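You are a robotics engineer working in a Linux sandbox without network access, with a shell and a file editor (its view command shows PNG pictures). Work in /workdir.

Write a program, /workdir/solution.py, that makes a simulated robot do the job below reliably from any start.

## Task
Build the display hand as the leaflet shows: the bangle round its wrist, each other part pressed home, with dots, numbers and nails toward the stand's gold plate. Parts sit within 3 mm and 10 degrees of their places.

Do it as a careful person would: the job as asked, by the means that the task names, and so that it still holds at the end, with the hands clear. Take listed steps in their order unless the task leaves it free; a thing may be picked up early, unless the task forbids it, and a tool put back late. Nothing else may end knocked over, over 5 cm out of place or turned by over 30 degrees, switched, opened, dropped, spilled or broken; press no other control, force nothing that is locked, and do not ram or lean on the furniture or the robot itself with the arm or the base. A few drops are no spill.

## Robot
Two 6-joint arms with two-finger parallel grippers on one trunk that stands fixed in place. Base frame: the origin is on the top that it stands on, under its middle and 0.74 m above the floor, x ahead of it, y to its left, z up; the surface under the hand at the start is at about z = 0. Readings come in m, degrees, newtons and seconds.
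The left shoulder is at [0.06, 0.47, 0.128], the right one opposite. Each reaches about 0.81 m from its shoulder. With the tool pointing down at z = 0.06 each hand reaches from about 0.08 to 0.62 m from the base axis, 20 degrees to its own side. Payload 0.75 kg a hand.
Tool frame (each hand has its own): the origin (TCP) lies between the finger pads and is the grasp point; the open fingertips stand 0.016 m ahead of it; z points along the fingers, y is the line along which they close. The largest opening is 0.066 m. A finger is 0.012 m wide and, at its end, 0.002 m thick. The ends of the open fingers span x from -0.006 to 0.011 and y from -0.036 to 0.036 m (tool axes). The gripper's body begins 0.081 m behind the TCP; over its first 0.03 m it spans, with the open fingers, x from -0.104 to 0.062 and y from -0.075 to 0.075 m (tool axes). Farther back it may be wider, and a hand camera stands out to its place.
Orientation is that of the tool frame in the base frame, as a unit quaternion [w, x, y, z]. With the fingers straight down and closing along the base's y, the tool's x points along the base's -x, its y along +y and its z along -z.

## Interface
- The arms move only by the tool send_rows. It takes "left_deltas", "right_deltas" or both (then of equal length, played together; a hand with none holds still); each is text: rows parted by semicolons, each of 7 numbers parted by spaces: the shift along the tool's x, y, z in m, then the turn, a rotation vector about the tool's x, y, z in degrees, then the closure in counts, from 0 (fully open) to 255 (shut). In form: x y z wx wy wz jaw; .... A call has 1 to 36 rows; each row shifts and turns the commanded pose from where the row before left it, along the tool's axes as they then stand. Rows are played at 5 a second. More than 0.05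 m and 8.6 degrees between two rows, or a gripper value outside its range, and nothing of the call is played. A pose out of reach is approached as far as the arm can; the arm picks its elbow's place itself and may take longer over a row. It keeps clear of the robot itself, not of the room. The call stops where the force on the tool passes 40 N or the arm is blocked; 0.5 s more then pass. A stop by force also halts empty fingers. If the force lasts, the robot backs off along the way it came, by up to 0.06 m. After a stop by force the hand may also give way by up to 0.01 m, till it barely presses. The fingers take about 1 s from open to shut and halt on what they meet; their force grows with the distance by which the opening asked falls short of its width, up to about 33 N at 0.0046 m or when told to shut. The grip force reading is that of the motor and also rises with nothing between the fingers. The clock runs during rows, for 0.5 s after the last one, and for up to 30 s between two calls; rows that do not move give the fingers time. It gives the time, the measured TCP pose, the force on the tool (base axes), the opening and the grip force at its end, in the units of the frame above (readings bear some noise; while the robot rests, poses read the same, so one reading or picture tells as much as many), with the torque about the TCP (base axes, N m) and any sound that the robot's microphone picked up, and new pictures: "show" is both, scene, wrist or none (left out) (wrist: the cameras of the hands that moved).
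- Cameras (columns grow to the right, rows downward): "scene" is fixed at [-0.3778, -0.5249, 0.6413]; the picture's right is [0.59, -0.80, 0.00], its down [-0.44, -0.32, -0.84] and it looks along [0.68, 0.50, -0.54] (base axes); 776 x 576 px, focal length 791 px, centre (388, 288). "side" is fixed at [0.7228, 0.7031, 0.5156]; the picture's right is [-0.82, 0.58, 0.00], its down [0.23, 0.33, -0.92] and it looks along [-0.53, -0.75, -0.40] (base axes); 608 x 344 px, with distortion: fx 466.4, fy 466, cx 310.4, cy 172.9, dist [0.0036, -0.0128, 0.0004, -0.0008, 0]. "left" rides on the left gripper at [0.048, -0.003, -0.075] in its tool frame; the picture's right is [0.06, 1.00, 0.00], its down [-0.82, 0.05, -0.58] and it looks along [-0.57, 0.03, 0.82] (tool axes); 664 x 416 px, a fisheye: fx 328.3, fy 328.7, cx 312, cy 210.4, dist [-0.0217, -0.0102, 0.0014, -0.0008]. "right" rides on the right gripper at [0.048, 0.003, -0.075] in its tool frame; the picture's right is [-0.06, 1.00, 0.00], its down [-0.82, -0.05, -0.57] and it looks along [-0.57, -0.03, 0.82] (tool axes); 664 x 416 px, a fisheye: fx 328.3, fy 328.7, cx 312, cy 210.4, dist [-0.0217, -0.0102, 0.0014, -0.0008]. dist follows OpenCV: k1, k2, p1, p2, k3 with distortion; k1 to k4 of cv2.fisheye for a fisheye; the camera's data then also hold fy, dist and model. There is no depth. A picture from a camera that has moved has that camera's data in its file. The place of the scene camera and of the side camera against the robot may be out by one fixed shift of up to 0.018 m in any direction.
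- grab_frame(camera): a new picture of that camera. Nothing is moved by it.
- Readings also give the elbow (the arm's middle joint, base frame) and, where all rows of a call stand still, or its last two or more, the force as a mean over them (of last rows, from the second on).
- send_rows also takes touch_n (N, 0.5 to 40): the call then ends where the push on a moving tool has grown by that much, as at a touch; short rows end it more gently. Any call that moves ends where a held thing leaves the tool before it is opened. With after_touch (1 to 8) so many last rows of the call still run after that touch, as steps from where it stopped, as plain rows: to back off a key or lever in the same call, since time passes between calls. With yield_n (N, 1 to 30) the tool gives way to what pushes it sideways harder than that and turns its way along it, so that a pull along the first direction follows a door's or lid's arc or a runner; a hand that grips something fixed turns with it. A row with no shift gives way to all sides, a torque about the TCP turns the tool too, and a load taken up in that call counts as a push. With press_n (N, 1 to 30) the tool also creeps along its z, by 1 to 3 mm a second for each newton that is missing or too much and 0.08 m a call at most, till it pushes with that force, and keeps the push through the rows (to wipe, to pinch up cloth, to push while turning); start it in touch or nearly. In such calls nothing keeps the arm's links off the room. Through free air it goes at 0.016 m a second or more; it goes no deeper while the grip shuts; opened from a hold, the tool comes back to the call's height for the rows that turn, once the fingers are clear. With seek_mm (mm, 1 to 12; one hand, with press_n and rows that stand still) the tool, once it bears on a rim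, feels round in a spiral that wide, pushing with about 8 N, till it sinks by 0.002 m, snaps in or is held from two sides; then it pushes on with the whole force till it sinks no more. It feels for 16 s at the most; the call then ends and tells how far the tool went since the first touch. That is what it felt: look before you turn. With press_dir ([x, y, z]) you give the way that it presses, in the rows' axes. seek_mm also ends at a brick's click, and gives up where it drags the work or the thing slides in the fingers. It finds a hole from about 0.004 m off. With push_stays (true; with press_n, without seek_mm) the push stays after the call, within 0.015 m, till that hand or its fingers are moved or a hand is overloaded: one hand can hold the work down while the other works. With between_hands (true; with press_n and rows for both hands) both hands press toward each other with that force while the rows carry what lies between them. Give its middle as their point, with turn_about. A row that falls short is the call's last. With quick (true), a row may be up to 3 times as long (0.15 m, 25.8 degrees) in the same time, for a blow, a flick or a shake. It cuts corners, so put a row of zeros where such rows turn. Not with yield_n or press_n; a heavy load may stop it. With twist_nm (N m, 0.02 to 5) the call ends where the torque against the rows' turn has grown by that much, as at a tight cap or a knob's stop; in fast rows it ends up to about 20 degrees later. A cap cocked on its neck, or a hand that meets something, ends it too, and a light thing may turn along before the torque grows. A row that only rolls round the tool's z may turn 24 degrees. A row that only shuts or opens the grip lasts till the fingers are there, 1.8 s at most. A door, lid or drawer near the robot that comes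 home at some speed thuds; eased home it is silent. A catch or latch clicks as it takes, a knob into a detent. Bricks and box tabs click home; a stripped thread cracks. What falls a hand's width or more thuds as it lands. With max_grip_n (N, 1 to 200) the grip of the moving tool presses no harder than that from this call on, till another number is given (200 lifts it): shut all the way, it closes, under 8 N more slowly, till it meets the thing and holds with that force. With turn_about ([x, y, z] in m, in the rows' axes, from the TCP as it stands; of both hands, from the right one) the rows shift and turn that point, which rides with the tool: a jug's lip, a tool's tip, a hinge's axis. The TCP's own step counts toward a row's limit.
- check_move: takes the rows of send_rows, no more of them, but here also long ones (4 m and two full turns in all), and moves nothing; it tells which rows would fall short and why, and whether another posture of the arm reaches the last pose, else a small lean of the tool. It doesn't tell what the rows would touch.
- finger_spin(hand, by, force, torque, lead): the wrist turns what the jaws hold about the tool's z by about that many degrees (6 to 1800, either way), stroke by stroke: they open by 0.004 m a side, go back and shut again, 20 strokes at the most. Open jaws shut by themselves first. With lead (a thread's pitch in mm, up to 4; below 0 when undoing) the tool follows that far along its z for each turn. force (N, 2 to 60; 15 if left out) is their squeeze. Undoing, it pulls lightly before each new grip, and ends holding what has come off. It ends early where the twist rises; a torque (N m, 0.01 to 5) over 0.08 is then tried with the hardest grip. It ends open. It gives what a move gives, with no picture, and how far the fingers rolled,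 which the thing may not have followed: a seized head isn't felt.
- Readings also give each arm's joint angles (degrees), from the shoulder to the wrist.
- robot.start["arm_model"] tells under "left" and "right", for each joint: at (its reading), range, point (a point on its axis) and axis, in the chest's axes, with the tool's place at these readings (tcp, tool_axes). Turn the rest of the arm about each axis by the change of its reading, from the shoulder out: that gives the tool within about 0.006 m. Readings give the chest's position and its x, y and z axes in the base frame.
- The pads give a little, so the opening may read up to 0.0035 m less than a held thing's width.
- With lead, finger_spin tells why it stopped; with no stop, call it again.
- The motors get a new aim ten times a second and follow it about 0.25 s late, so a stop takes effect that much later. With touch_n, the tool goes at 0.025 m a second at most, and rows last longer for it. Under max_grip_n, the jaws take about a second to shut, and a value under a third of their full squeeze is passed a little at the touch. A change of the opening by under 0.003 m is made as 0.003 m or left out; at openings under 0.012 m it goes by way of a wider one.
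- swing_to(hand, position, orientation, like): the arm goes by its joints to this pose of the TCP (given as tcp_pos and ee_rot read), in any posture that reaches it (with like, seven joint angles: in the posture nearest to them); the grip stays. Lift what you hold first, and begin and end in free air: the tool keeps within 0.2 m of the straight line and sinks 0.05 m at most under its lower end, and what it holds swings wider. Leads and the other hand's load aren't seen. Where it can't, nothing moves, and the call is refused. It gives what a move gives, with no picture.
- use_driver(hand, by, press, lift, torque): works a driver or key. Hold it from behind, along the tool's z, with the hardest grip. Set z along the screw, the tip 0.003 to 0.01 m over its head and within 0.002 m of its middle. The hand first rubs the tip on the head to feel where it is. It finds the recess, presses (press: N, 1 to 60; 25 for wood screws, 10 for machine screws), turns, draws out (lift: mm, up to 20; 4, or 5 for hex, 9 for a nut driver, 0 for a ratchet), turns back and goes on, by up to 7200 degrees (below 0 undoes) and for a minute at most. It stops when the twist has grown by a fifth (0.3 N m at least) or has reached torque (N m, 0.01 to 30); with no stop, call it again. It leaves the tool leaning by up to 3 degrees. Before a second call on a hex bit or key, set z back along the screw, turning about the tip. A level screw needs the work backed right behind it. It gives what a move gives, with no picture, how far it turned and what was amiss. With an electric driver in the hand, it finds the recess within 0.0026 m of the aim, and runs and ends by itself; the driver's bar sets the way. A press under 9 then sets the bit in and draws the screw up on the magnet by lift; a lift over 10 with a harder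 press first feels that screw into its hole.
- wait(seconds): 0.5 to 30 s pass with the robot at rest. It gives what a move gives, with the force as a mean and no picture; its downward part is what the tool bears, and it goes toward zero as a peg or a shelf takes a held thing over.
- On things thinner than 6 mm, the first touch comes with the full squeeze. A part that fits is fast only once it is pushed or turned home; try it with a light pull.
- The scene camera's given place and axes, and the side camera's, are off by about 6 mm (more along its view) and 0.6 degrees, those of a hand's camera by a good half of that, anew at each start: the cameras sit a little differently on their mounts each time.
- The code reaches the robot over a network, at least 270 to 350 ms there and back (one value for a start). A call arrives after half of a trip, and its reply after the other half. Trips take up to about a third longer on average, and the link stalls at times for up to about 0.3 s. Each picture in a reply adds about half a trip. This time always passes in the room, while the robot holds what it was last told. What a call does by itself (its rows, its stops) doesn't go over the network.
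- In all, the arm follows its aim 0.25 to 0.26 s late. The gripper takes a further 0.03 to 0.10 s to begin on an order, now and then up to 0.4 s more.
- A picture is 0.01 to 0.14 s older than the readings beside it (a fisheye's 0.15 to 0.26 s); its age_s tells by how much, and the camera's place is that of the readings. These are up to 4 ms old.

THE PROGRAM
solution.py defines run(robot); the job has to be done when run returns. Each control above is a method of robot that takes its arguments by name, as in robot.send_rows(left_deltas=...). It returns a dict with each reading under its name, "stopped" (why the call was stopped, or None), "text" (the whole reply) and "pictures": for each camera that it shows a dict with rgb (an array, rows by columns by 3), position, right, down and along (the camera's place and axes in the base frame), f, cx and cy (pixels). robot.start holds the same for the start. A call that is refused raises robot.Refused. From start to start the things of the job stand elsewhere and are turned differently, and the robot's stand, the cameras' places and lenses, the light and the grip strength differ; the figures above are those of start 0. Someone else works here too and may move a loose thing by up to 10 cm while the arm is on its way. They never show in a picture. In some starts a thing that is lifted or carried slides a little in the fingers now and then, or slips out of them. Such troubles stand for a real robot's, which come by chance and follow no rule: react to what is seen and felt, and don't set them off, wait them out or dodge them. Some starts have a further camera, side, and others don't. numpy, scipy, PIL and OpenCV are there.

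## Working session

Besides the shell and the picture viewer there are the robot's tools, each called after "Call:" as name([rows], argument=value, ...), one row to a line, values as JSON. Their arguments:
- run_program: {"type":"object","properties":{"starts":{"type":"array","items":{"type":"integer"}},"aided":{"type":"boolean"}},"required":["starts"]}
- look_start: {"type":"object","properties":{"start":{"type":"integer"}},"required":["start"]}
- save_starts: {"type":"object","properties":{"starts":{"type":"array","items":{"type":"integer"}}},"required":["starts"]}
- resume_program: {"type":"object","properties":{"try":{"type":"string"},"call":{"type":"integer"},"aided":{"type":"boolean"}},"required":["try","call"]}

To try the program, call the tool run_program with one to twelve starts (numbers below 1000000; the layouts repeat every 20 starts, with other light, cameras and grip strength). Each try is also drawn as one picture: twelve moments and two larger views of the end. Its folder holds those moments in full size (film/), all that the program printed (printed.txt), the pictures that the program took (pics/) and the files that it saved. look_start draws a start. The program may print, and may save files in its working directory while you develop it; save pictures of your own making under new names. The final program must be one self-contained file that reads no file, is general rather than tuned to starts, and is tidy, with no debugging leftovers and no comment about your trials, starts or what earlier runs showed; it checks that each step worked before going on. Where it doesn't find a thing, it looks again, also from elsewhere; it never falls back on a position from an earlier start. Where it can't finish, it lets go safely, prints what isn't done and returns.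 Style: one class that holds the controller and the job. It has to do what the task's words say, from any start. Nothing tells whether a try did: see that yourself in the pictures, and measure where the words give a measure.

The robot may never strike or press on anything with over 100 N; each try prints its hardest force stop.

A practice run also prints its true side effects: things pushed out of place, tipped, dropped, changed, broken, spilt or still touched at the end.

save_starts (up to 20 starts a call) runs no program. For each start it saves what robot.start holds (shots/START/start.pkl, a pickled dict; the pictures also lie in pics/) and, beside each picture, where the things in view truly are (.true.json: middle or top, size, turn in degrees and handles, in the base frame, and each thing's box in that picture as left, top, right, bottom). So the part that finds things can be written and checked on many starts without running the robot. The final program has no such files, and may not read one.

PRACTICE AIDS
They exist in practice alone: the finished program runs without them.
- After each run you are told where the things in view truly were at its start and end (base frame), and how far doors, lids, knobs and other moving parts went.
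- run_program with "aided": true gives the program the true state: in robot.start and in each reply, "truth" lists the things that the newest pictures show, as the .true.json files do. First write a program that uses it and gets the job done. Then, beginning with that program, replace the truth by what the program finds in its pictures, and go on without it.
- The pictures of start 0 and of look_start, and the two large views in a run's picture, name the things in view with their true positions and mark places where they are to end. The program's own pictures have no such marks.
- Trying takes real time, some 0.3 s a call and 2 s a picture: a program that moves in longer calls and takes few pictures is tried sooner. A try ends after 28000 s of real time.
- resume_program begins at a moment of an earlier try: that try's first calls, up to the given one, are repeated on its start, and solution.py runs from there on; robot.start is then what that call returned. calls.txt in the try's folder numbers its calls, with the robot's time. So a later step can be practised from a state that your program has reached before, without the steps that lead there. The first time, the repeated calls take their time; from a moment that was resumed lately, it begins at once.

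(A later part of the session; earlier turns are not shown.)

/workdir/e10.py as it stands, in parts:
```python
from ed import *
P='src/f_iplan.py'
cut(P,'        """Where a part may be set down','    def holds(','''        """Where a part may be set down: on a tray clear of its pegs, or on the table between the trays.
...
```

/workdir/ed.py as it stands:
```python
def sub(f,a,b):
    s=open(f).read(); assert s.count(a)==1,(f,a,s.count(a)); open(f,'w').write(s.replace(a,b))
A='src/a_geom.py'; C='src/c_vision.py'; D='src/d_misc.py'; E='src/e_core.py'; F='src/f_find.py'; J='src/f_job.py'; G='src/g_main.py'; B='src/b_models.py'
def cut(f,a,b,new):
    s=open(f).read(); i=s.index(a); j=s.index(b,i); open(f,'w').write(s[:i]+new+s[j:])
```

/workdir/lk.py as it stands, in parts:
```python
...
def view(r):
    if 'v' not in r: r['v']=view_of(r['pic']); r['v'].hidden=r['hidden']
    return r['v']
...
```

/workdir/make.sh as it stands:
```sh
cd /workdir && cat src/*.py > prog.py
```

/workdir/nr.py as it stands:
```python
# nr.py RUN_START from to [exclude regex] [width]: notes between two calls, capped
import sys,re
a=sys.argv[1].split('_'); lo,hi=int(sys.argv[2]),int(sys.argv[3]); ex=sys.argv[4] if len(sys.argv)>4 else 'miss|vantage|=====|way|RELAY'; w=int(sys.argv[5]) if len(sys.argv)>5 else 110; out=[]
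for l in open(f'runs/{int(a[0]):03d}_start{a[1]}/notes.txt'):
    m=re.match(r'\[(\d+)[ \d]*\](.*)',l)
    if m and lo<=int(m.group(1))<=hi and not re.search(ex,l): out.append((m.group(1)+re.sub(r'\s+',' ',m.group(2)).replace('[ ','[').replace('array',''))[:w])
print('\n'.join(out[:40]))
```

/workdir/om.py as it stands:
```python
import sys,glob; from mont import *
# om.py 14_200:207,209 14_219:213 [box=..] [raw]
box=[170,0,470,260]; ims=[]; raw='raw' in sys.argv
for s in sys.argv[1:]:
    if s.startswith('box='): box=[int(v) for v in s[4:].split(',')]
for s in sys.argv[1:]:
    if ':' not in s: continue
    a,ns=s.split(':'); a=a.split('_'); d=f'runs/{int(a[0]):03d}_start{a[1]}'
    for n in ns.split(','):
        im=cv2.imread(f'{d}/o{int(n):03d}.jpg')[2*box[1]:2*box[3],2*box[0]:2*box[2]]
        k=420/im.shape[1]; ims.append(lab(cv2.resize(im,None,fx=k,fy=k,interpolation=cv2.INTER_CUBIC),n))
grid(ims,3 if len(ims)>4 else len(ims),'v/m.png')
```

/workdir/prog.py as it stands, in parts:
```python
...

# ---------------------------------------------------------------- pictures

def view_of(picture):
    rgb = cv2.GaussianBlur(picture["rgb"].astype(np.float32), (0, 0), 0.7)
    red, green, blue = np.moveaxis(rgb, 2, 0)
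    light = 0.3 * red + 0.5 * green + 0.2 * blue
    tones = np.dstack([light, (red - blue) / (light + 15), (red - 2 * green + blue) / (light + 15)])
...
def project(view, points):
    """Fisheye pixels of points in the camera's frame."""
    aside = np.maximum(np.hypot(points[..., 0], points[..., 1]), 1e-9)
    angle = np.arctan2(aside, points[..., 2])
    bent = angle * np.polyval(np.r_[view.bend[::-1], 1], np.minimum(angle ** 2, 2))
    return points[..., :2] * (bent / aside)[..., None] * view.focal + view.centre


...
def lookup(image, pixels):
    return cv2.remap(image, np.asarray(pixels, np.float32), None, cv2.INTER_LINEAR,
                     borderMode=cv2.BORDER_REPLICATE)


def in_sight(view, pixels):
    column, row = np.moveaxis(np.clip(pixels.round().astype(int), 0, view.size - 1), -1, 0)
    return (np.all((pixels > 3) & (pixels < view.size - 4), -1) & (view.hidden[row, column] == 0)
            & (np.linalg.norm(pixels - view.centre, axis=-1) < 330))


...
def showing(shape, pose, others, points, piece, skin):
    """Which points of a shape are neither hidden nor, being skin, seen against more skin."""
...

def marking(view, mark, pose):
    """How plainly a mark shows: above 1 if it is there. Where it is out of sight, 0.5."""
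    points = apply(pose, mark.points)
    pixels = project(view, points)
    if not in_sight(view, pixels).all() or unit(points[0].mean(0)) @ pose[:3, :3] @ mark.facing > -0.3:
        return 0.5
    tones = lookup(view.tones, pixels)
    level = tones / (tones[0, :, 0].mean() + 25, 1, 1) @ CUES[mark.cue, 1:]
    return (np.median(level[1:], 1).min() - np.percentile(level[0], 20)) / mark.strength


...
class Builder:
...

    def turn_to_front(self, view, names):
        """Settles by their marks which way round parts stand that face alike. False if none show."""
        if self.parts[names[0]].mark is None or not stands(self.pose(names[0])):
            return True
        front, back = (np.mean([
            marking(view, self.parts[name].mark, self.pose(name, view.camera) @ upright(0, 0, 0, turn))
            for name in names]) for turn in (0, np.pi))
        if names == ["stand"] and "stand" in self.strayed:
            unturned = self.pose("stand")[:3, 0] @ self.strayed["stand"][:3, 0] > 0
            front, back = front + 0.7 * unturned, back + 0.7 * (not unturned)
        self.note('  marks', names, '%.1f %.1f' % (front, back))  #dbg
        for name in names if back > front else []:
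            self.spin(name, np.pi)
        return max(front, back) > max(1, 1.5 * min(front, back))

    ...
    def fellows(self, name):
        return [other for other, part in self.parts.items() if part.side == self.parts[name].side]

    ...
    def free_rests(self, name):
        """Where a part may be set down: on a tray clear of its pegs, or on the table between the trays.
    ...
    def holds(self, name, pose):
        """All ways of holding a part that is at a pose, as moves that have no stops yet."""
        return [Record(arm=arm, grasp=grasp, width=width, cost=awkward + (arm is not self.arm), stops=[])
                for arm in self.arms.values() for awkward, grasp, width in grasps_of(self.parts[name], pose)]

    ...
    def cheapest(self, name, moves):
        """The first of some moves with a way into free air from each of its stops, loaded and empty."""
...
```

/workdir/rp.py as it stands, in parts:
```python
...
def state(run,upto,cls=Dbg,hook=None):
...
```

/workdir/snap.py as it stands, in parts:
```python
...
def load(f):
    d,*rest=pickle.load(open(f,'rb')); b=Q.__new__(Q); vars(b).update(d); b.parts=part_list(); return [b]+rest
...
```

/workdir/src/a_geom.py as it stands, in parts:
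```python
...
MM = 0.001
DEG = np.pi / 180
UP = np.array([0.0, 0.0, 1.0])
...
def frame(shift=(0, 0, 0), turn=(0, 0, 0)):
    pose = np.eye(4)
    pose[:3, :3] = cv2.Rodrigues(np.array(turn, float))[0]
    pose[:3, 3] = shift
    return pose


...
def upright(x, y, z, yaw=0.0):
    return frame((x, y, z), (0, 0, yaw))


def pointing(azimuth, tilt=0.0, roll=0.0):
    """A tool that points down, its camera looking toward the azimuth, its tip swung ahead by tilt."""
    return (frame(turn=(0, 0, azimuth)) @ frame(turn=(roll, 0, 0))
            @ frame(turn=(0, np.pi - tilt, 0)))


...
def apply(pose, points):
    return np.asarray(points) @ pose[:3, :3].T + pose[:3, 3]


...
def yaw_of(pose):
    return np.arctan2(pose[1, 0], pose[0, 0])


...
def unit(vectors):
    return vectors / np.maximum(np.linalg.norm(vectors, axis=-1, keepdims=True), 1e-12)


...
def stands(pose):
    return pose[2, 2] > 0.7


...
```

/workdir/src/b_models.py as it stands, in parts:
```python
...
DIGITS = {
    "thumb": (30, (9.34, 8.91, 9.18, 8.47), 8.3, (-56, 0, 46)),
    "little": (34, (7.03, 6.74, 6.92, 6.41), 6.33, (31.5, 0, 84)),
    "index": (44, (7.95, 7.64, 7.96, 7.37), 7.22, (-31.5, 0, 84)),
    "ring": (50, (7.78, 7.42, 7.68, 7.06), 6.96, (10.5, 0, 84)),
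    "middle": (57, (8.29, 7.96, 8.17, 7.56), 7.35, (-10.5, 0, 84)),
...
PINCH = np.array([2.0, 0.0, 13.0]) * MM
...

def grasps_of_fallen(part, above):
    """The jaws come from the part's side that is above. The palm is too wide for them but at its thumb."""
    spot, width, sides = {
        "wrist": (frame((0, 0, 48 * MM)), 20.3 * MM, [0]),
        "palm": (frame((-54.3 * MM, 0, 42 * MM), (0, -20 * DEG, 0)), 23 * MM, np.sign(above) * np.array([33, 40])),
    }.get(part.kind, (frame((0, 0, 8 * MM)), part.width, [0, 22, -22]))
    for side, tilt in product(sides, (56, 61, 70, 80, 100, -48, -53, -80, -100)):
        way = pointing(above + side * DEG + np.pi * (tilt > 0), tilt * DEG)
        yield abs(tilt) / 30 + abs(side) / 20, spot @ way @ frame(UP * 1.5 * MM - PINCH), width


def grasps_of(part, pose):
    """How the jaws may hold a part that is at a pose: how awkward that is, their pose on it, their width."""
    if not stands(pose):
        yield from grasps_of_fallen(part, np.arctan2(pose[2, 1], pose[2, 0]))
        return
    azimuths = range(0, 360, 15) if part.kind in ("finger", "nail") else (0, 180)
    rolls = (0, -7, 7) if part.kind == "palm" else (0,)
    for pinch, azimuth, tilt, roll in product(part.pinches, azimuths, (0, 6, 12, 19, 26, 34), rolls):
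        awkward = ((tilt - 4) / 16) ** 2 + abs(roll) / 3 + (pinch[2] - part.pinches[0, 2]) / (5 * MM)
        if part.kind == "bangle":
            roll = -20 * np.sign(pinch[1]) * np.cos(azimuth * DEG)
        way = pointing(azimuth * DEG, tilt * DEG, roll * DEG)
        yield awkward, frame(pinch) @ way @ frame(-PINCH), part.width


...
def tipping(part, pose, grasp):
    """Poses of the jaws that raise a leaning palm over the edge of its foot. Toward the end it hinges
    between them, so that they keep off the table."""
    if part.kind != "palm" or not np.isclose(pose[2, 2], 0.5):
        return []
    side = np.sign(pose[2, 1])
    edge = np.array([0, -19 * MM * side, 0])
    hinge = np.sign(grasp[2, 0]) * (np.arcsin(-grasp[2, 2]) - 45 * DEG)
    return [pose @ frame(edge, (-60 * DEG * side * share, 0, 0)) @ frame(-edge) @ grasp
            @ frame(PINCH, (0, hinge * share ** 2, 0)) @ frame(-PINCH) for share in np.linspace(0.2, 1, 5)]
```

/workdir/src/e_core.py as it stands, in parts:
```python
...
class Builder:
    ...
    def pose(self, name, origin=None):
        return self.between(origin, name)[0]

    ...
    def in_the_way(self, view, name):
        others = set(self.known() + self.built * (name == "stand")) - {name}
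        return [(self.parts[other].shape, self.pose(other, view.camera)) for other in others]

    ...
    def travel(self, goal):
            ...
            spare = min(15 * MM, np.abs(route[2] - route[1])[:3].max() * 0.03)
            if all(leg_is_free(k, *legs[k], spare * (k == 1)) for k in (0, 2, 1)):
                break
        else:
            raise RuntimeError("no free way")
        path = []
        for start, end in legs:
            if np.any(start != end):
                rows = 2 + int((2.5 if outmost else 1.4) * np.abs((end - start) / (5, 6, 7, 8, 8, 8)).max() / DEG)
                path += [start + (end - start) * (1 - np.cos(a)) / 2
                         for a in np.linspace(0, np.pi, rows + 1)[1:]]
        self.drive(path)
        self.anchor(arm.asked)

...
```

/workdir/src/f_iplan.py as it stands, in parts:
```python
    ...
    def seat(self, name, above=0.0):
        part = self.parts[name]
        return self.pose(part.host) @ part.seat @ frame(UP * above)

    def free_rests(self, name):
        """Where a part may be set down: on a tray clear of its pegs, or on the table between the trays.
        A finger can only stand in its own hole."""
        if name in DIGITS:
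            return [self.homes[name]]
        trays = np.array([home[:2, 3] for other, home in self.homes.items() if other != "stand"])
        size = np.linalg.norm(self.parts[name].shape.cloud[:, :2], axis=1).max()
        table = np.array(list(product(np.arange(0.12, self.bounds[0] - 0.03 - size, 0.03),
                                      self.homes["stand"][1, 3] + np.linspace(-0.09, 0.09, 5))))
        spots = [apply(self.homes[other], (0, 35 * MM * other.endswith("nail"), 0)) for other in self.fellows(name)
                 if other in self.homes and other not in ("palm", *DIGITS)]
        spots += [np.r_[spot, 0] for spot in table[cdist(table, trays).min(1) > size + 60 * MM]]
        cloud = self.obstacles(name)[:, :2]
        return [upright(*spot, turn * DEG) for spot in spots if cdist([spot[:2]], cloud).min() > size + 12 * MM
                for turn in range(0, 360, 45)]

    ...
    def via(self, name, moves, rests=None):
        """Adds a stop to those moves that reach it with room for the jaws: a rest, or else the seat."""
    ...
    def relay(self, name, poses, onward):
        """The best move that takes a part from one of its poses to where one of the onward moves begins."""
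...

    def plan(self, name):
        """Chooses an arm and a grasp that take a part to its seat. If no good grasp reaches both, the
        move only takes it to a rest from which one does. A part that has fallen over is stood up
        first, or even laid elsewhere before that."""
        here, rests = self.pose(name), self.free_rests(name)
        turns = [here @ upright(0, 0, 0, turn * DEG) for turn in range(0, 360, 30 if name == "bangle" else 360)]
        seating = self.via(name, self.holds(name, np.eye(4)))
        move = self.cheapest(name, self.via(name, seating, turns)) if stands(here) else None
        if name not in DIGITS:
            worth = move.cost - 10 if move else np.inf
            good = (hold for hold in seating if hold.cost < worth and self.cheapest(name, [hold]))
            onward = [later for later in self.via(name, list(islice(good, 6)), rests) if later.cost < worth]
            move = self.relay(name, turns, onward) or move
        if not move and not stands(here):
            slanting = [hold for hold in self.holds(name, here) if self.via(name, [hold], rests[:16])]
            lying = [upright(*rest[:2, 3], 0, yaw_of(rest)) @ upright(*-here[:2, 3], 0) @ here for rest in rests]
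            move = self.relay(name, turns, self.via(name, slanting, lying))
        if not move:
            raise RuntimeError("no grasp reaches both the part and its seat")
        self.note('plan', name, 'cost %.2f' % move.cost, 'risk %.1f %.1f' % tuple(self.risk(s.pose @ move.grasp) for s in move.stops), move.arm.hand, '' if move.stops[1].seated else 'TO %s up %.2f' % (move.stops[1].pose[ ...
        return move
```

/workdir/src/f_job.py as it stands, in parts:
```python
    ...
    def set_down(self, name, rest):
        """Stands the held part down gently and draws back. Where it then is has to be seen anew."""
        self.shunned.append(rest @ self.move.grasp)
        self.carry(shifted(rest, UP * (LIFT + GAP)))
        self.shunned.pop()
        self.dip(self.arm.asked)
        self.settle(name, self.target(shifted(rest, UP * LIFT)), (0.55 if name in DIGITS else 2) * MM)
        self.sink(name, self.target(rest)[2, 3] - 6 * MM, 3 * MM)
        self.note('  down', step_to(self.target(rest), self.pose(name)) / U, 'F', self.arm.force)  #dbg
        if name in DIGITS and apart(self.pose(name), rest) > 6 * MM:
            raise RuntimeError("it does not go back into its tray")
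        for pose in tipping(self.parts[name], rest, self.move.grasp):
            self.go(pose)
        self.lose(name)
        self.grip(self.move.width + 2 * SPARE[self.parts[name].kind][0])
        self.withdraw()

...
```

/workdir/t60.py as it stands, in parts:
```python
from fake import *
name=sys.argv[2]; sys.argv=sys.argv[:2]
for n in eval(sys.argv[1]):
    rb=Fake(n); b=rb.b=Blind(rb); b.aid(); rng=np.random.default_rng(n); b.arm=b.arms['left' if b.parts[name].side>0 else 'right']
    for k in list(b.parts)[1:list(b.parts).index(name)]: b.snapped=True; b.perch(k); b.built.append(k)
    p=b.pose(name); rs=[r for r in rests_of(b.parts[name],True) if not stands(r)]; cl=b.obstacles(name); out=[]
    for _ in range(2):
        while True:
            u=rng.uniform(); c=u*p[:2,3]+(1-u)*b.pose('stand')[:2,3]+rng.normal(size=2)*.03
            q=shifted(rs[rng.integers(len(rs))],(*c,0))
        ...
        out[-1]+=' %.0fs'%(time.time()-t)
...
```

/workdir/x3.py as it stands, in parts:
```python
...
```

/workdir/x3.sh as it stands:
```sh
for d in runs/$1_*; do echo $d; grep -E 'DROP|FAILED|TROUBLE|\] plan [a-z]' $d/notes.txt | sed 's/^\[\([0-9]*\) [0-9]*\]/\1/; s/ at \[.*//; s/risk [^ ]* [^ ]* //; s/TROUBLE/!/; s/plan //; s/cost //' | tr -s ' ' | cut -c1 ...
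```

View /workdir/v/m.png

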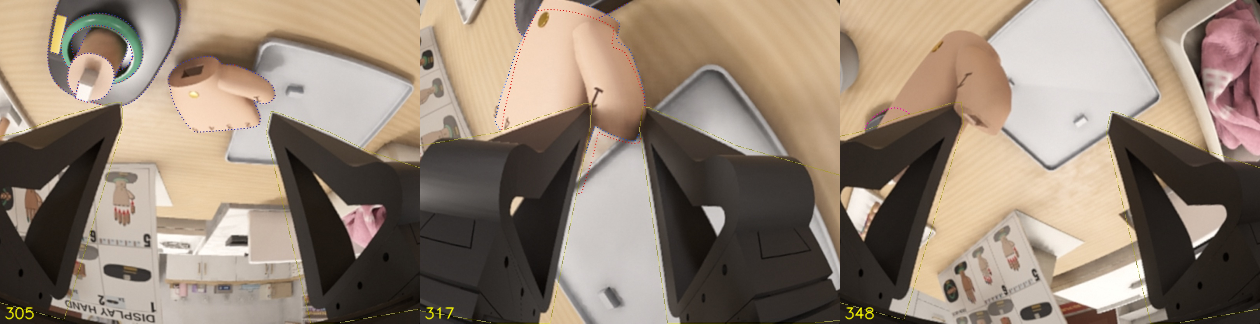

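```bash
cd /workdir && grep -h "marks \['wrist'\]" runs/01[4-9]*/notes.txt runs/02*/notes.txt | awk '{print $(NF-1); print $NF}' | sort -n | uniq -c | awk '{printf "%s:%s ",$2,$1}'; echo; python3 - <<'E'
from ed import *
P='src/f_iplan.py'
cut(B,'def grasps_of_fallen(','def grasps_of(','''def grasps_of_fallen(part, above):
    """The jaws come from the part's side that is above. The palm is too wide for them but at its thumb."""
    spot, width, sides = frame(UP * 8 * MM), part.width, (0, 22, -22)
    if part.kind == "wrist":
        spot, width, sides, above = frame(UP * 25 * MM), 52 * MM, [0], np.sign(above) * np.pi / 2
    elif part.kind == "palm":
        spot, width = frame((-54.3 * MM, 0, 42 * MM), (0, -20 * DEG, 0)), 23 * MM
        sides = np.sign(above) * np.array([33, 40])
    for side, tilt in product(sides, (50, 56, 61, 70, 80, 100, -48, -53, -80, -100)):
        way = pointing(above + side * DEG + np.pi * (tilt > 0), tilt * DEG)
        yield abs(tilt) / 30 + abs(side) / 20, spot @ way @ frame(UP * MM - PINCH), width


''')
sub(B,'(np.arcsin(-grasp[2, 2]) - 45 * DEG)','(np.arcsin(-grasp[2, 2]) - 24 * DEG)')
sub(B,'(-60 * DEG * side * share, 0, 0)','(-53 * DEG * side * share, 0, 0)')
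sub(P,'''        spots = [apply(self.homes[other], (0, 35 * MM * other.endswith("nail"), 0)) for other in self.fellows(name)
                 if other in self.homes and other not in ("palm", *DIGITS)]
''','''        spots = [apply(self.homes[other], (0, 35 * MM * (other != "bangle"), 0)) for other in self.fellows(name)
                 if other in self.homes and self.parts[other].kind in ("bangle", "nail")]
''')
cut(C,'def marking(','    tones = lookup(view.tones, pixels)\n    level','''def marking(view, part, pose, others):
    """How plainly a part's mark shows: above 1 if it is there. Where it is out of sight, UNSURE."""
    mark = part.mark
    points = apply(pose, mark.points)
    pixels = project(view, points)
    if (not in_sight(view, pixels).all() or unit(points[0].mean(0)) @ pose[:3, :3] @ mark.facing > -0.3
            or not showing(part.shape, pose, others, mark.points[0], 0, False).all()):
        return UNSURE
''')
sub(C,'''# ---------------------------------------------------------------- pictures

''','''# ---------------------------------------------------------------- pictures

UNSURE = 0.5


''')
cut(F,'    def turn_to_front(','        if names == ["stand"] and "stand" in self.strayed','''    def turn_to_front(self, view, names):
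        """Settles by their marks which way round parts stand that face alike. False if that stays open."""
        if self.parts[names[0]].mark is None or not stands(self.pose(names[0])):
            return True
        front, back = (np.mean([
            marking(view, self.parts[name], self.pose(name, view.camera) @ upright(0, 0, 0, turn),
                    self.in_the_way(view, name)) for name in names]) for turn in (0, np.pi))
''')
sub(F,'''        return max(front, back) > max(1, 1.5 * min(front, back))''','''        back, front = sorted([front, back])
        return front > max(1, 1.5 * back) or names == ["wrist"] and front == UNSURE and back < 0.15''')
sub(E,'(2.5 if outmost else 1.4)','(2.5 if outmost or self.load else 1.4)')
E
sh make.sh; (timeout 500 python3 t60.py 'range(0,8)' palm > v/f1.txt 2>&1 & timeout 500 python3 t60.py 'range(0,12)' wrist > v/f2.txt 2>&1; wait); cat v/f1.txt v/f2.txt | cut -c1-90
```

```text
-0.4:12 -0.3:21 -0.2:3 -0.1:3 -0.0:8 0.0:1 0.5:205 1.5:1 2.5:1 2.6:1 2.7:4 2.8:3 2.9:8 3.0:9 3.1:3 3.2:4 3.3:1 3.5:1 3.6:1 
0 | lU 10 z0.02 x-1 3s | lU 8 z-0.15 x-1 3s
1 | lU 11 z0.02 x-1 6s | rL 14 z0.35 x-1 24s
2 | lL 9 z0.35 x-1 10s | lU 11 z0.02 x-1 3s
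3 | lU 12 z0.02 x-1 3s | lU 13 z0.02 x-1 3s
4 | NONE [378.5 345.7] -15 n0 36s | lU 11 z0.02 x-1 10s
5 | lU 8 z0.02 x-1 4s | lU 9 z-0.15 x-1 4s
6 | lU 15 z0.02 x-1 6s | lU 12 z-0.15 x-1 6s
7 | lL 9 z0.35 x-1 18s | lL 11 z0.35 x+1 17s
0 | lU 2 z-0.56 x-1 3s | lU 2 z-0.64 x-1 3s
1 | lU 4 z-0.67 x+1 4s | lU 4 z-0.67 x+1 4s
2 | lU 4 z-0.64 x-1 3s | lL 4 z-0.17 x-1 14s
3 | lU 4 z-0.67 x+1 3s | lU 4 z-0.67 x+1 3s
4 | lU 2 z-0.64 x-1 8s | lU 4 z-0.64 x-1 7s
5 | lU 4 z-0.48 x-1 7s | lU 4 z-0.60 x+1 7s
6 | lL 5 z-0.17 x+1 17s | lU 2 z-0.56 x-1 4s
7 | lU 4 z-0.67 x+1 4s | lU 5 z-0.64 x-1 4s
8 | lU 5 z-0.64 x-1 3s | lU 5 z-0.64 x-1 3s
9 | lU 5 z-0.48 x-1 5s | lU 3 z-0.60 x+1 6s
10 | lU 4 z-0.48 x-1 5s | lU 4 z-0.64 x-1 5s
11 | lL 4 z-0.17 x-1 17s | lU 4 z-0.64 x-1 7s
```

Call:
run_program(starts=[301,304,307,311])

```text
start 301: the program ran to its end; ended at 861 s after 408 calls; force stops 0; side effects: none; picture: runs/024_start301/film.png
truly, at the start (base frame, m): hand stand middle [0.264, -0.015, 0.017], turned -160.0 degrees; jade bangle middle [0.22, 0.286, 0.01], turned -80.0 degrees; wrist piece middle [0.237, 0.187, 0.032], turned -80.0 degrees; palm piece middle [0.331, 0.256, 0.046], turned -80.0 degrees; thumb piece middle [0.336, -0.267, 0.031], turned -77.0 degrees; index finger piece middle [0.312, -0.159, 0.038], turned -77.0 degrees; middle finger piece middle [0.344, -0.303, 0.044], turned -77.0 degrees; ring finger piece middle [0.32, -0.195, 0.041], turned -77.0 degrees; little finger piece middle [0.328, -0.231, 0.033], turned -77.0 degrees; red nail tip middle [0.232, -0.214, 0.021], turned -77.0 degrees; pink nail tip middle [0.256, -0.323, 0.021], turned -77.0 degrees; gold nail tip middle [0.224, -0.178, 0.021], turned -77.0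 degrees; purple nail tip middle [0.24, -0.251, 0.021], turned -77.0 degrees; teal nail tip middle [0.248, -0.287, 0.021], turned -77.0 degrees; white finger tray middle [0.279, -0.242, 0.009], turned -77.0 degrees; display hand leaflet middle [0.572, -0.15, 0.133], turned -86.0 degrees
truly, at the end (base frame, m): hand stand middle [0.264, -0.015, 0.017], turned -160.0 degrees; jade bangle middle [0.264, -0.016, 0.024], turned 121.0 degrees; wrist piece middle [0.265, -0.016, 0.046], turned -160.0 degrees; palm piece middle [0.276, -0.012, 0.1], turned -160.0 degrees; thumb piece middle [0.336, -0.267, 0.031], turned -77.0 degrees; index finger piece middle [0.312, -0.159, 0.038], turned -77.0 degrees; middle finger piece middle [0.344, -0.303, 0.044], turned -77.0 degrees; ring finger piece middle [0.32, -0.195, 0.041], turned -77.0 degrees; little finger piece middle [0.328, -0.231, 0.033], turned -77.0 degrees; red nail tip middle [0.232, -0.214, 0.021], turned -77.0 degrees; pink nail tip middle [0.256, -0.323, 0.021], turned -77.0 degrees; gold nail tip middle [0.224, -0.178, 0.021], turned -77.0 degrees; purple nail tip middle [0.24, -0.251, 0.021], turned -77.0 degrees; teal nail tip middle [0.248, -0.287, 0.021], turned -77.0 degrees; grey hand part tray middle [0.266, 0.25, 0.006], turned -79.0 degrees; white finger tray middle [0.279, -0.242, 0.009], turned -77.0 degrees

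start 304: the program ran to its end; ended at 688 s after 310 calls; force stops 0; side effects: none; picture: runs/024_start304/film.png
truly, at the start (base frame, m): hand stand middle [0.285, 0.019, 0.017], turned 87.0 degrees; jade bangle middle [0.28, 0.364, 0.01], turned -86.0 degrees; wrist piece middle [0.288, 0.265, 0.032], turned -86.0 degrees; palm piece middle [0.388, 0.324, 0.046], turned -86.0 degrees; thumb piece middle [0.385, -0.242, 0.031], turned -90.0 degrees; index finger piece middle [0.384, -0.131, 0.038], turned -90.0 degrees; middle finger piece middle [0.386, -0.279, 0.044], turned -90.0 degrees; ring finger piece middle [0.385, -0.168, 0.041], turned -90.0 degrees; little finger piece middle [0.385, -0.205, 0.033], turned -90.0 degrees; red nail tip middle [0.294, -0.168, 0.021], turned -90.0 degrees; pink nail tip middle [0.295, -0.279, 0.021], turned -90.0 degrees; gold nail tip middle [0.294, -0.131, 0.021], turned -90.0 degrees; purple nail tip middle [0.294, -0.205, 0.021], turned -90.0 degrees; teal nail tip middle [0.295, -0.242, 0.021], turned -90.0 degrees; white finger tray middle [0.335, -0.205, 0.009], turned -90.0 degrees; grey hand part tray middle [0.329, 0.32, 0.006], turned -86.0 degrees
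truly, at the end (base frame, m): hand stand middle [0.285, 0.019, 0.017], turned 87.0 degrees; jade bangle middle [0.284, 0.018, 0.024], turned 59.0 degrees; wrist piece middle [0.284, 0.019, 0.046], turned 87.0 degrees; palm piece middle [0.283, 0.007, 0.1], turned 87.0 degrees; thumb piece middle [0.385, -0.242, 0.031], turned -90.0 degrees; index finger piece middle [0.384, -0.131, 0.038], turned -90.0 degrees; middle finger piece middle [0.386, -0.279, 0.044], turned -90.0 degrees; ring finger piece middle [0.385, -0.168, 0.041], turned -90.0 degrees; little finger piece middle [0.385, -0.205, 0.033], turned -90.0 degrees; red nail tip middle [0.294, -0.168, 0.021], turned -90.0 degrees; pink nail tip middle [0.295, -0.279, 0.021], turned -90.0 degrees; gold nail tip middle [0.294, -0.131, 0.021], turned -90.0 degrees; purple nail tip middle [0.294, -0.205, 0.021], turned -90.0 degrees; teal nail tip middle [0.295, -0.242, 0.021], turned -90.0 degrees; grey hand part tray middle [0.327, 0.32, 0.006], turned -86.0 degrees; white finger tray middle [0.335, -0.205, 0.009], turned -90.0 degrees

start 307: the program ran to its end; ended at 696 s after 313 calls; force stops 0; side effects: none; picture: runs/024_start307/film.png
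truly, at the start (base frame, m): hand stand middle [0.233, 0.008, 0.017], turned 66.0 degrees; jade bangle middle [0.236, 0.312, 0.01], turned -92.0 degrees; wrist piece middle [0.232, 0.212, 0.032], turned -92.0 degrees; palm piece middle [0.339, 0.259, 0.046], turned -92.0 degrees; thumb piece middle [0.328, -0.27, 0.031], turned -77.0 degrees; index finger piece middle [0.303, -0.162, 0.038], turned -77.0 degrees; middle finger piece middle [0.336, -0.306, 0.044], turned -77.0 degrees; ring finger piece middle [0.311, -0.198, 0.041], turned -77.0 degrees; little finger piece middle [0.319, -0.234, 0.033], turned -77.0 degrees; red nail tip middle [0.223, -0.218, 0.021], turned -77.0 degrees; pink nail tip middle [0.248, -0.326, 0.021], turned -77.0 degrees; gold nail tip middle [0.214, -0.182, 0.021], turned -77.0 degrees; purple nail tip middle [0.231, -0.254, 0.021], turned -77.0 degrees; teal nail tip middle [0.24, -0.29, 0.021], turned -77.0 degrees; white finger tray middle [0.271, -0.245, 0.009], turned -77.0 degrees; display hand leaflet middle [0.539, -0.212, 0.133], turned -90.0 degrees
truly, at the end (base frame, m): hand stand middle [0.233, 0.008, 0.017], turned 67.0 degrees; jade bangle middle [0.233, 0.006, 0.024], turned 54.0 degrees; wrist piece middle [0.232, 0.008, 0.046], turned 67.0 degrees; palm piece middle [0.227, -0.002, 0.1], turned 67.0 degrees; thumb piece middle [0.328, -0.27, 0.031], turned -77.0 degrees; index finger piece middle [0.303, -0.162, 0.038], turned -77.0 degrees; middle finger piece middle [0.336, -0.306, 0.044], turned -77.0 degrees; ring finger piece middle [0.311, -0.198, 0.041], turned -77.0 degrees; little finger piece middle [0.319, -0.234, 0.033], turned -77.0 degrees; red nail tip middle [0.223, -0.218, 0.021],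 turned -77.0 degrees; pink nail tip middle [0.248, -0.326, 0.021], turned -77.0 degrees; gold nail tip middle [0.214, -0.182, 0.021], turned -77.0 degrees; purple nail tip middle [0.231, -0.254, 0.021], turned -77.0 degrees; teal nail tip middle [0.24, -0.29, 0.021], turned -77.0 degrees; grey hand part tray middle [0.279, 0.264, 0.006], turned -92.0 degrees; white finger tray middle [0.271, -0.245, 0.009], turned -77.0 degrees

start 311: the program ran to its end; ended at 1728 s after 696 calls; force stops 0; side effects: none; picture: runs/024_start311/film.png
truly, at the start (base frame, m): hand stand middle [0.31, -0.058, 0.017], turned 62.0 degrees; jade bangle middle [0.297, 0.257, 0.01], turned -107.0 degrees; wrist piece middle [0.268, 0.161, 0.032], turned -107.0 degrees; palm piece middle [0.383, 0.18, 0.046], turned -107.0 degrees; thumb piece middle [0.379, -0.324, 0.031], turned -82.0 degrees; index finger piece middle [0.364, -0.214, 0.038], turned -82.0 degrees; middle finger piece middle [0.384, -0.361, 0.044], turned -82.0 degrees; ring finger piece middle [0.369, -0.251, 0.041], turned -82.0 degrees; little finger piece middle [0.374, -0.288, 0.033], turned -82.0 degrees; red nail tip middle [0.279, -0.264, 0.021], turned -82.0 degrees; pink nail tip middle [0.294, -0.373, 0.021], turned -82.0 degrees; gold nail tip middle [0.274, -0.227, 0.021], turned -82.0 degrees; purple nail tip middle [0.284, -0.3, 0.021], turned -82.0 degrees; teal nail tip middle [0.289, -0.337, 0.021], turned -82.0 degrees; grey hand part tray middle [0.326, 0.198, 0.006], turned -107.0 degrees; white finger tray middle [0.324, -0.295, 0.009], turned -82.0 degrees
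truly, at the end (base frame, m): hand stand middle [0.31, -0.058, 0.017], turned 62.0 degrees; jade bangle middle [0.309, -0.059, 0.024], turned -165.0 degrees; wrist piece middle [0.309, -0.058, 0.046], turned 62.0 degrees; palm piece middle [0.336, 0.249, 0.021], turned 104.0 degrees; thumb piece middle [0.379, -0.324, 0.031], turned -82.0 degrees; index finger piece middle [0.364, -0.214, 0.038], turned -82.0 degrees; middle finger piece middle [0.384, -0.361, 0.044], turned -82.0 degrees; ring finger piece middle [0.369, -0.251, 0.041], turned -82.0 degrees; little finger piece middle [0.374, -0.288, 0.033], turned -82.0 degrees; red nail tip middle [0.279, -0.264, 0.021], turned -82.0 degrees; pink nail tip middle [0.294, -0.373, 0.021], turned -82.0 degrees; gold nail tip middle [0.274, -0.227, 0.021], turned -82.0 degrees; purple nail tip middle [0.284, -0.3, 0.021], turned -82.0 degrees; teal nail tip middle [0.289, -0.337, 0.021], turned -82.0 degrees; white finger tray middle [0.324, -0.295, 0.009], turned -82.0 degrees; grey hand part tray middle [0.336, 0.188, 0.006], turned -106.0 degrees
```

```bash
cd /workdir && sed -i "s/s\/cost \/\/'/s\/cost \/\/; s\/ it slipped out of the jaws\/ slip\/; s\/ reaches both.*\/\/; s\/ left\/\/'/" x3.sh; sh x3.sh 024
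```

```text
runs/024_start301
22 wrist 0.96 ;35 DROP wrist 0.47;38 ! wrist slip;48 wrist 4.13 TO [120. 67. 4.4] up 0.98;86 wrist 0.97 ;129 bangle 4.44 ;142 DROP bangle 0.31;145 ! bangle slip;155 bangle 4.41 ;168 ! bangle slip;179 bangle 4.34 ;217 palm 1.38 ;231 DROP palm 0.43;234 ! palm slip;244 palm 7.69 TO [221.3 279.8 20.6] up 0.50;290 palm 7.20 TO [221.3 279.8 20.6] up 0.50;336 palm 1.56 ;
runs/024_start304
22 wrist 1.08 ;35 DROP wrist 0.60;38 ! wrist slip;48 wrist 5.12 TO [150. 109. 4.4] up 0.98;84 wrist 0.71 ;129 bangle 2.57 ;142 DROP bangle 0.87;146 ! bangle slip;156 bangle 6.69 ;194 palm 0.99 ;208 DROP palm 0.46;211 ! palm slip;224 palm 9.07 TO [275.7 363.7 20.3] up 0.50;266 palm 0.75 ;
runs/024_start307
22 wrist 1.08 ;34 DROP wrist 0.66;38 ! wrist slip;51 wrist 2.44 ;87 bangle 2.63 ;98 DROP bangle 0.69;101 ! bangle slip;111 bangle 2.11 ;156 palm 1.03 ;168 DROP palm 0.68;172 ! palm slip;182 palm 7.07 TO [243.4 315.2 21. ] up 0.03;224 palm 4.46 TO [243.4 315.2 20.3] up 0.50;266 palm 0.77 ;
runs/024_start311
22 wrist 2.71 ;35 DROP wrist 0.27;38 ! wrist slip;54 wrist 2.65 ;131 bangle 2.54 ;142 DROP bangle 0.60;145 ! bangle slip;155 bangle 2.19 ;194 palm 5.33 ;209 DROP palm 0.66;213 ! palm slip;223 palm 6.42 TO [301.9 259.5 31.3] up -0.16;268 palm 8.97 TO [301.9 259.5 25.5] up -0.06;313 palm 8.90 TO [301.9 259.5 24.7] up -0.02;359 palm 9.79 TO [301.9 259.5 24.3] up -0.01;402 palm 9.90 TO [301.9 259.5 24.1] up 0.01;447 palm 8.49 TO [301.9 259.5 24.8] up 0.01;464 ! palm the jaws missed it;474 palm 9.43 TO [301.9 259.5 24.6] up -0.00;525 palm 8.72 TO [301.9 259.5 24.2] up 0.01;556 ! palm slip;567 palm 7.91 TO [301.9 259.5 24.2] up 0.01;611 palm 9.47 TO [301.9 259.5 25. ] up -0.05;656 palm 9.59 TO [301.9 259.5 24.9] up -0.04;694 FAILED palm;
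```

```bash
cd /workdir; grep '\] plan palm' runs/024_start311/notes.txt | sed 's/.* at / /' | tr -s ' ' | head -5; python3 nr.py 24_301 247 290 'miss|vantage|RELAY|scores|way|===| at \[' 80; cat snap.py rp.py | head -50
```

```text
 [ 0.7 1.6 85. ] z [-0.2 -0.1 -1. ] y [-0. -1. 0.1] q [ 62.5 41.2 44.4 6.2 83.3 -54.9]
 [-59.7 10.7 39.9] z [ 0.4 -0.9 0.3] y [0.8 0.5 0.3] q [ 56.2 26.1 97.5 -24.8 75.8 42.7]
 [-59.6 10.8 40. ] z [ 0.4 -0.9 0.3] y [0.8 0.5 0.3] q [ 53.2 29.1 93.9 -24.7 80.1 56.9]
 [-60.6 10.2 44. ] z [ 0.5 -0.9 -0. ] y [0.8 0.5 0.3] q [ 44.9 38.4 78.2 -10.8 97.5 54.2]
 [-60.5 10.3 44.1] z [ 0.5 -0.9 -0. ] y [0.8 0.4 0.3] q [ 44. 38.6 78. -10.2 97.7 56. ]
247 look pal 0.89/201/1.3
255 gripped 22.5 want 23.0 F [1.6 0.2 3.1] [-0.1 0.4 0.7 -0.2 0.1 -0.1]
257 shifted palm 0.36 -> 0.70 [-8.9 -1.3 -8. -2.8 12.9 3.4]
257 look pal 0.70/152/12.1
274 down [0.2 -7. 1.4 0.2 -1.1 -0.1] F [2.6 -0.4 11.4]
284 ! thud F [0.3 -3.6 2.7] w 34.0
287 look sta 0.93/57/0.5 wri 0.83/23/0.1 ban 0.83/30/0.1
287 look pal 0.95/99/0.3
290 look sta 0.97/38/0.6
290 look pal 0.94/137/0.0
# snap.py RUN_START: replays a try and pickles the state at every discover() of a strayed part
from rp import *
import copy
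class S(Dbg):
    def discover(s,view,names,centre,radius,least):
        if set(names)&set(s.strayed):
            d={k:v for k,v in vars(s).items() if k not in('robot','out','shot')}
            pickle.dump((d,view,names,centre,radius,copy.deepcopy(s.robot.T)),open(f'v/s_{sys.argv[1]}_{len(s.robot.log)-1}.pkl','wb'))
        return Dbg.discover(s,view,names,centre,radius,least)
class Q(Builder):
    def note(s,*a): print(*a)
    def dbg_fit(s,*a): pass
def load(f):
    d,*rest=pickle.load(open(f,'rb')); b=Q.__new__(Q); vars(b).update(d); b.parts=part_list(); return [b]+rest
if __name__=='__main__': state(sys.argv[1],int(sys.argv[2]),S)
# rebuilds the program's state at a call of a logged try: b=state('15_305',70,prog_module)
import sys,pickle,io,contextlib
from dbg import *
class Stop(BaseException): pass
def state(run,upto,cls=Dbg,hook=None):
    a=run.split('_'); L=pickle.load(open(f'runs/{int(a[0]):03d}_start{a[1]}/log.pkl','rb'))
    class Rp:
        class Refused(Exception): pass
        start=L[0][2]; i=0
        def __getattr__(s,k):
            def f(**a):
                s.i+=1
                if s.i>upto: raise Stop
                assert L[s.i][0]==k,(s.i,k,L[s.i][0]); return L[s.i][2]
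            return f
    b=cls(Rp(),save=False,out=io.StringIO())
    with contextlib.redirect_stdout(io.StringIO()):
        try: b.build()
        except Stop: pass
    return b,L
```

```bash
cd /workdir && cat > t62.py <<'E'
from rp import *
import x3,os
run,n=sys.argv[1],int(sys.argv[2]); os.getcwd=lambda:'start'+run.split('_')[1]
b,L=state(run,n,x3.X)
d={k:v for k,v in vars(b).items() if k not in('robot','out','shot')}; pickle.dump((d,),open(f'v/s_{run}_{n}.pkl','wb'))
E
python3 t62.py 24_311 313; cat > t63.py <<'E'
from snap import *
s,=load('v/s_24_311_313.pkl'); name='palm'
here,rests=s.pose(name),s.free_rests(name); print(len(rests),s.bounds,'yaw %.0f'%(yaw_of(here)/DEG))
seating=s.via(name,s.holds(name,np.eye(4))); good=list(islice((h for h in seating if s.cheapest(name,[h])),6)); on=s.via(name,good,rests)
print([h.arm.hand for h in good],sorted({round(yaw_of(m.stops[0].pose)/DEG) for m in on}))
for h in s.holds(name,here):
    d=s.via(name,[h],rests)
    if d: print(h.arm.hand,h.grasp[:3,2]*100,[round(yaw_of(m.stops[0].pose)/DEG) for m in d if s.cheapest(name,[m])],len(s.via(name,[h],[here])))
E
python3 t63.py; python3 om.py 24_301:247,257,287 box=100,0,560,340
```

```text
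112 [0.5 0.4 0.3] yaw 113
['right', 'right', 'right', 'right', 'right', 'right'] [-135, -90, -45, 0, 45, 90, 135, 180]
left [ 54.7 -68.2 -48.5] [90, 135, 45] 0
left [ 54.5 -73.9 -39.7] [90, 135, 45, -90, -90, -90, -90, -90, -90] 0
left [ 53.9 -77.9 -32. ] [135, 90, 45, -90, -90, -90, -90, -90, -90, -90, -90, -90] 1
left [ 51.8 -83.7 -17.5] [135, 90, 45, -90, -90, -90, -90, -90, -90, -90, -90, -90, -90] 1
left [ 48.  -87.7  -1. ] [135, 90, 45, -90, -90, -90, -90, -90, -90, -90, 0, -90] 1
left [ 62.3 -63.5 -45.7] [90, 135, 45] 0
left [ 62.7 -68.7 -36.7] [135, 90, 45] 0
left [ 62.6 -72.5 -28.8] [135, 90, 45, -90, -90, -90, -90] 0
left [ 61.1 -77.9 -14.2] [135, 90, 45, -90, -90, -90, -90] 1
left [ 57.7 -81.6   2.5] [135, 90, 45, -90, -90, -90, -90, -90, -90] 1
right [ 54.7 -68.2 -48.5] [180, 180, 180, 135, 135, 135, 135, 135, 180, 180] 0
right [ 54.5 -73.9 -39.7] [180, 180, 180, 180, 180, 90, 135, 135, 135, 135, 135, 180] 0
right [ 53.9 -77.9 -32. ] [180, 180, 180, 180, 180, 135, 135, 135, 135, 180, 135] 0
right [ 51.8 -83.7 -17.5] [90, 180, 180, 135, 180, 180, 180, 180, 135, 135, 135, 90] 0
right [ 48.  -87.7  -1. ] [-90, 135, 180, 180, 180, 180, 180, 180, 135, 135, 90, 135, 90] 0
right [ 62.3 -63.5 -45.7] [180, 180, 135, 135, 135, 180] 0
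right [ 62.7 -68.7 -36.7] [180, 180, 135, 135, 135, 180, 180, 135, 180] 0
right [ 62.6 -72.5 -28.8] [180, 180, 180, 180, 135, 135, 180, 135, 135] 0
right [ 61.1 -77.9 -14.2] [180, 180, 180, 180, 180, 135, 135, 135, 135] 0
right [ 57.7 -81.6   2.5] [180, 180, 180, 180, 180, 180, 135, 135, 135, 135, 135] 0
```

View /workdir/v/m.png

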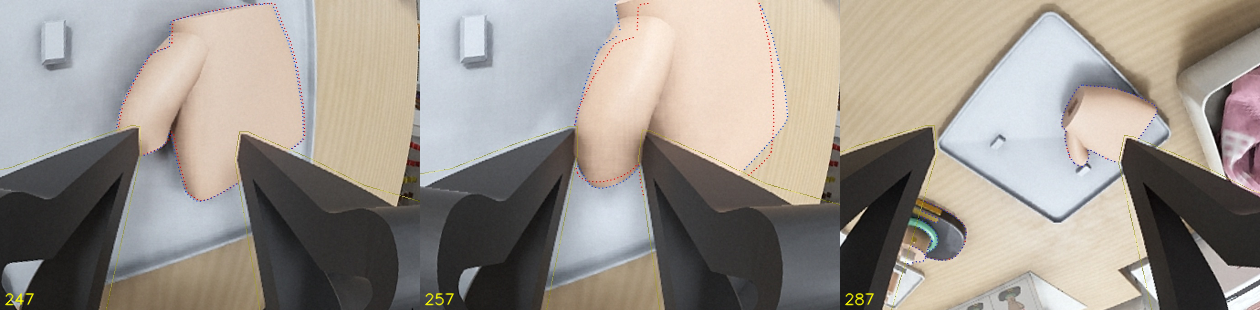

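```bash
cd /workdir && python3 - <<'E'
from ed import *
P='src/f_iplan.py'
sub(J,'tipping(self.parts[name], rest, self.move.grasp)','tipping(self.parts[name], rest, self.pose(self.arm.jaws, name))')
sub(B,'(-53 * DEG * side','(-56 * DEG * side')
cut(P,'''        if not move and not stands(here):''','''        if not move:
            raise''','''        if not move and not stands(here):
            move = self.righting(name, here, rests)
''')
sub(P,'''    def plan(self, name):
        """Chooses an arm and a grasp that take a part to its seat. If no good grasp reaches both, the
        move only takes it to a rest from which one does. A part that has fallen over is stood up
        first, or even laid elsewhere before that."""''','''    def righting(self, name, here, rests):
        """A move that stands a fallen part up anywhere, or else lays it where that can be done."""
        holds = self.holds(name, here)
        raising = self.via(name, [hold for hold in holds if self.via(name, [hold], [here])], rests)
        move = self.cheapest(name, self.via(name, raising[:60], [here]))
        if move:
            return move
        slanting = [hold for hold in holds if self.via(name, [hold], rests[:16])]
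        lying = [upright(*rest[:2, 3], 0, yaw_of(rest)) @ upright(*-here[:2, 3], 0) @ here for rest in rests]
        return self.relay(name, [here], self.via(name, slanting, lying))

    def plan(self, name):
        """Chooses an arm and a grasp that take a part to its seat. If no good grasp reaches both, or
        the part has fallen over, the move only takes it to a rest."""''')
E
sh make.sh; cat > t63.py <<'E'
from snap import *
s,=load('v/s_24_311_313.pkl'); s.plan('palm')
E
python3 t63.py | cut -c1-150
```

```text
plan palm cost 12.37 risk 3.2 0.0 left TO [301.9 259.5  20.7] up 0.50 at [-60.9   9.4  46. ] z [ 0.5 -0.8 -0.2] y [0.8 0.5 0.3] q [ 44.5  33.3  82.6 -
```

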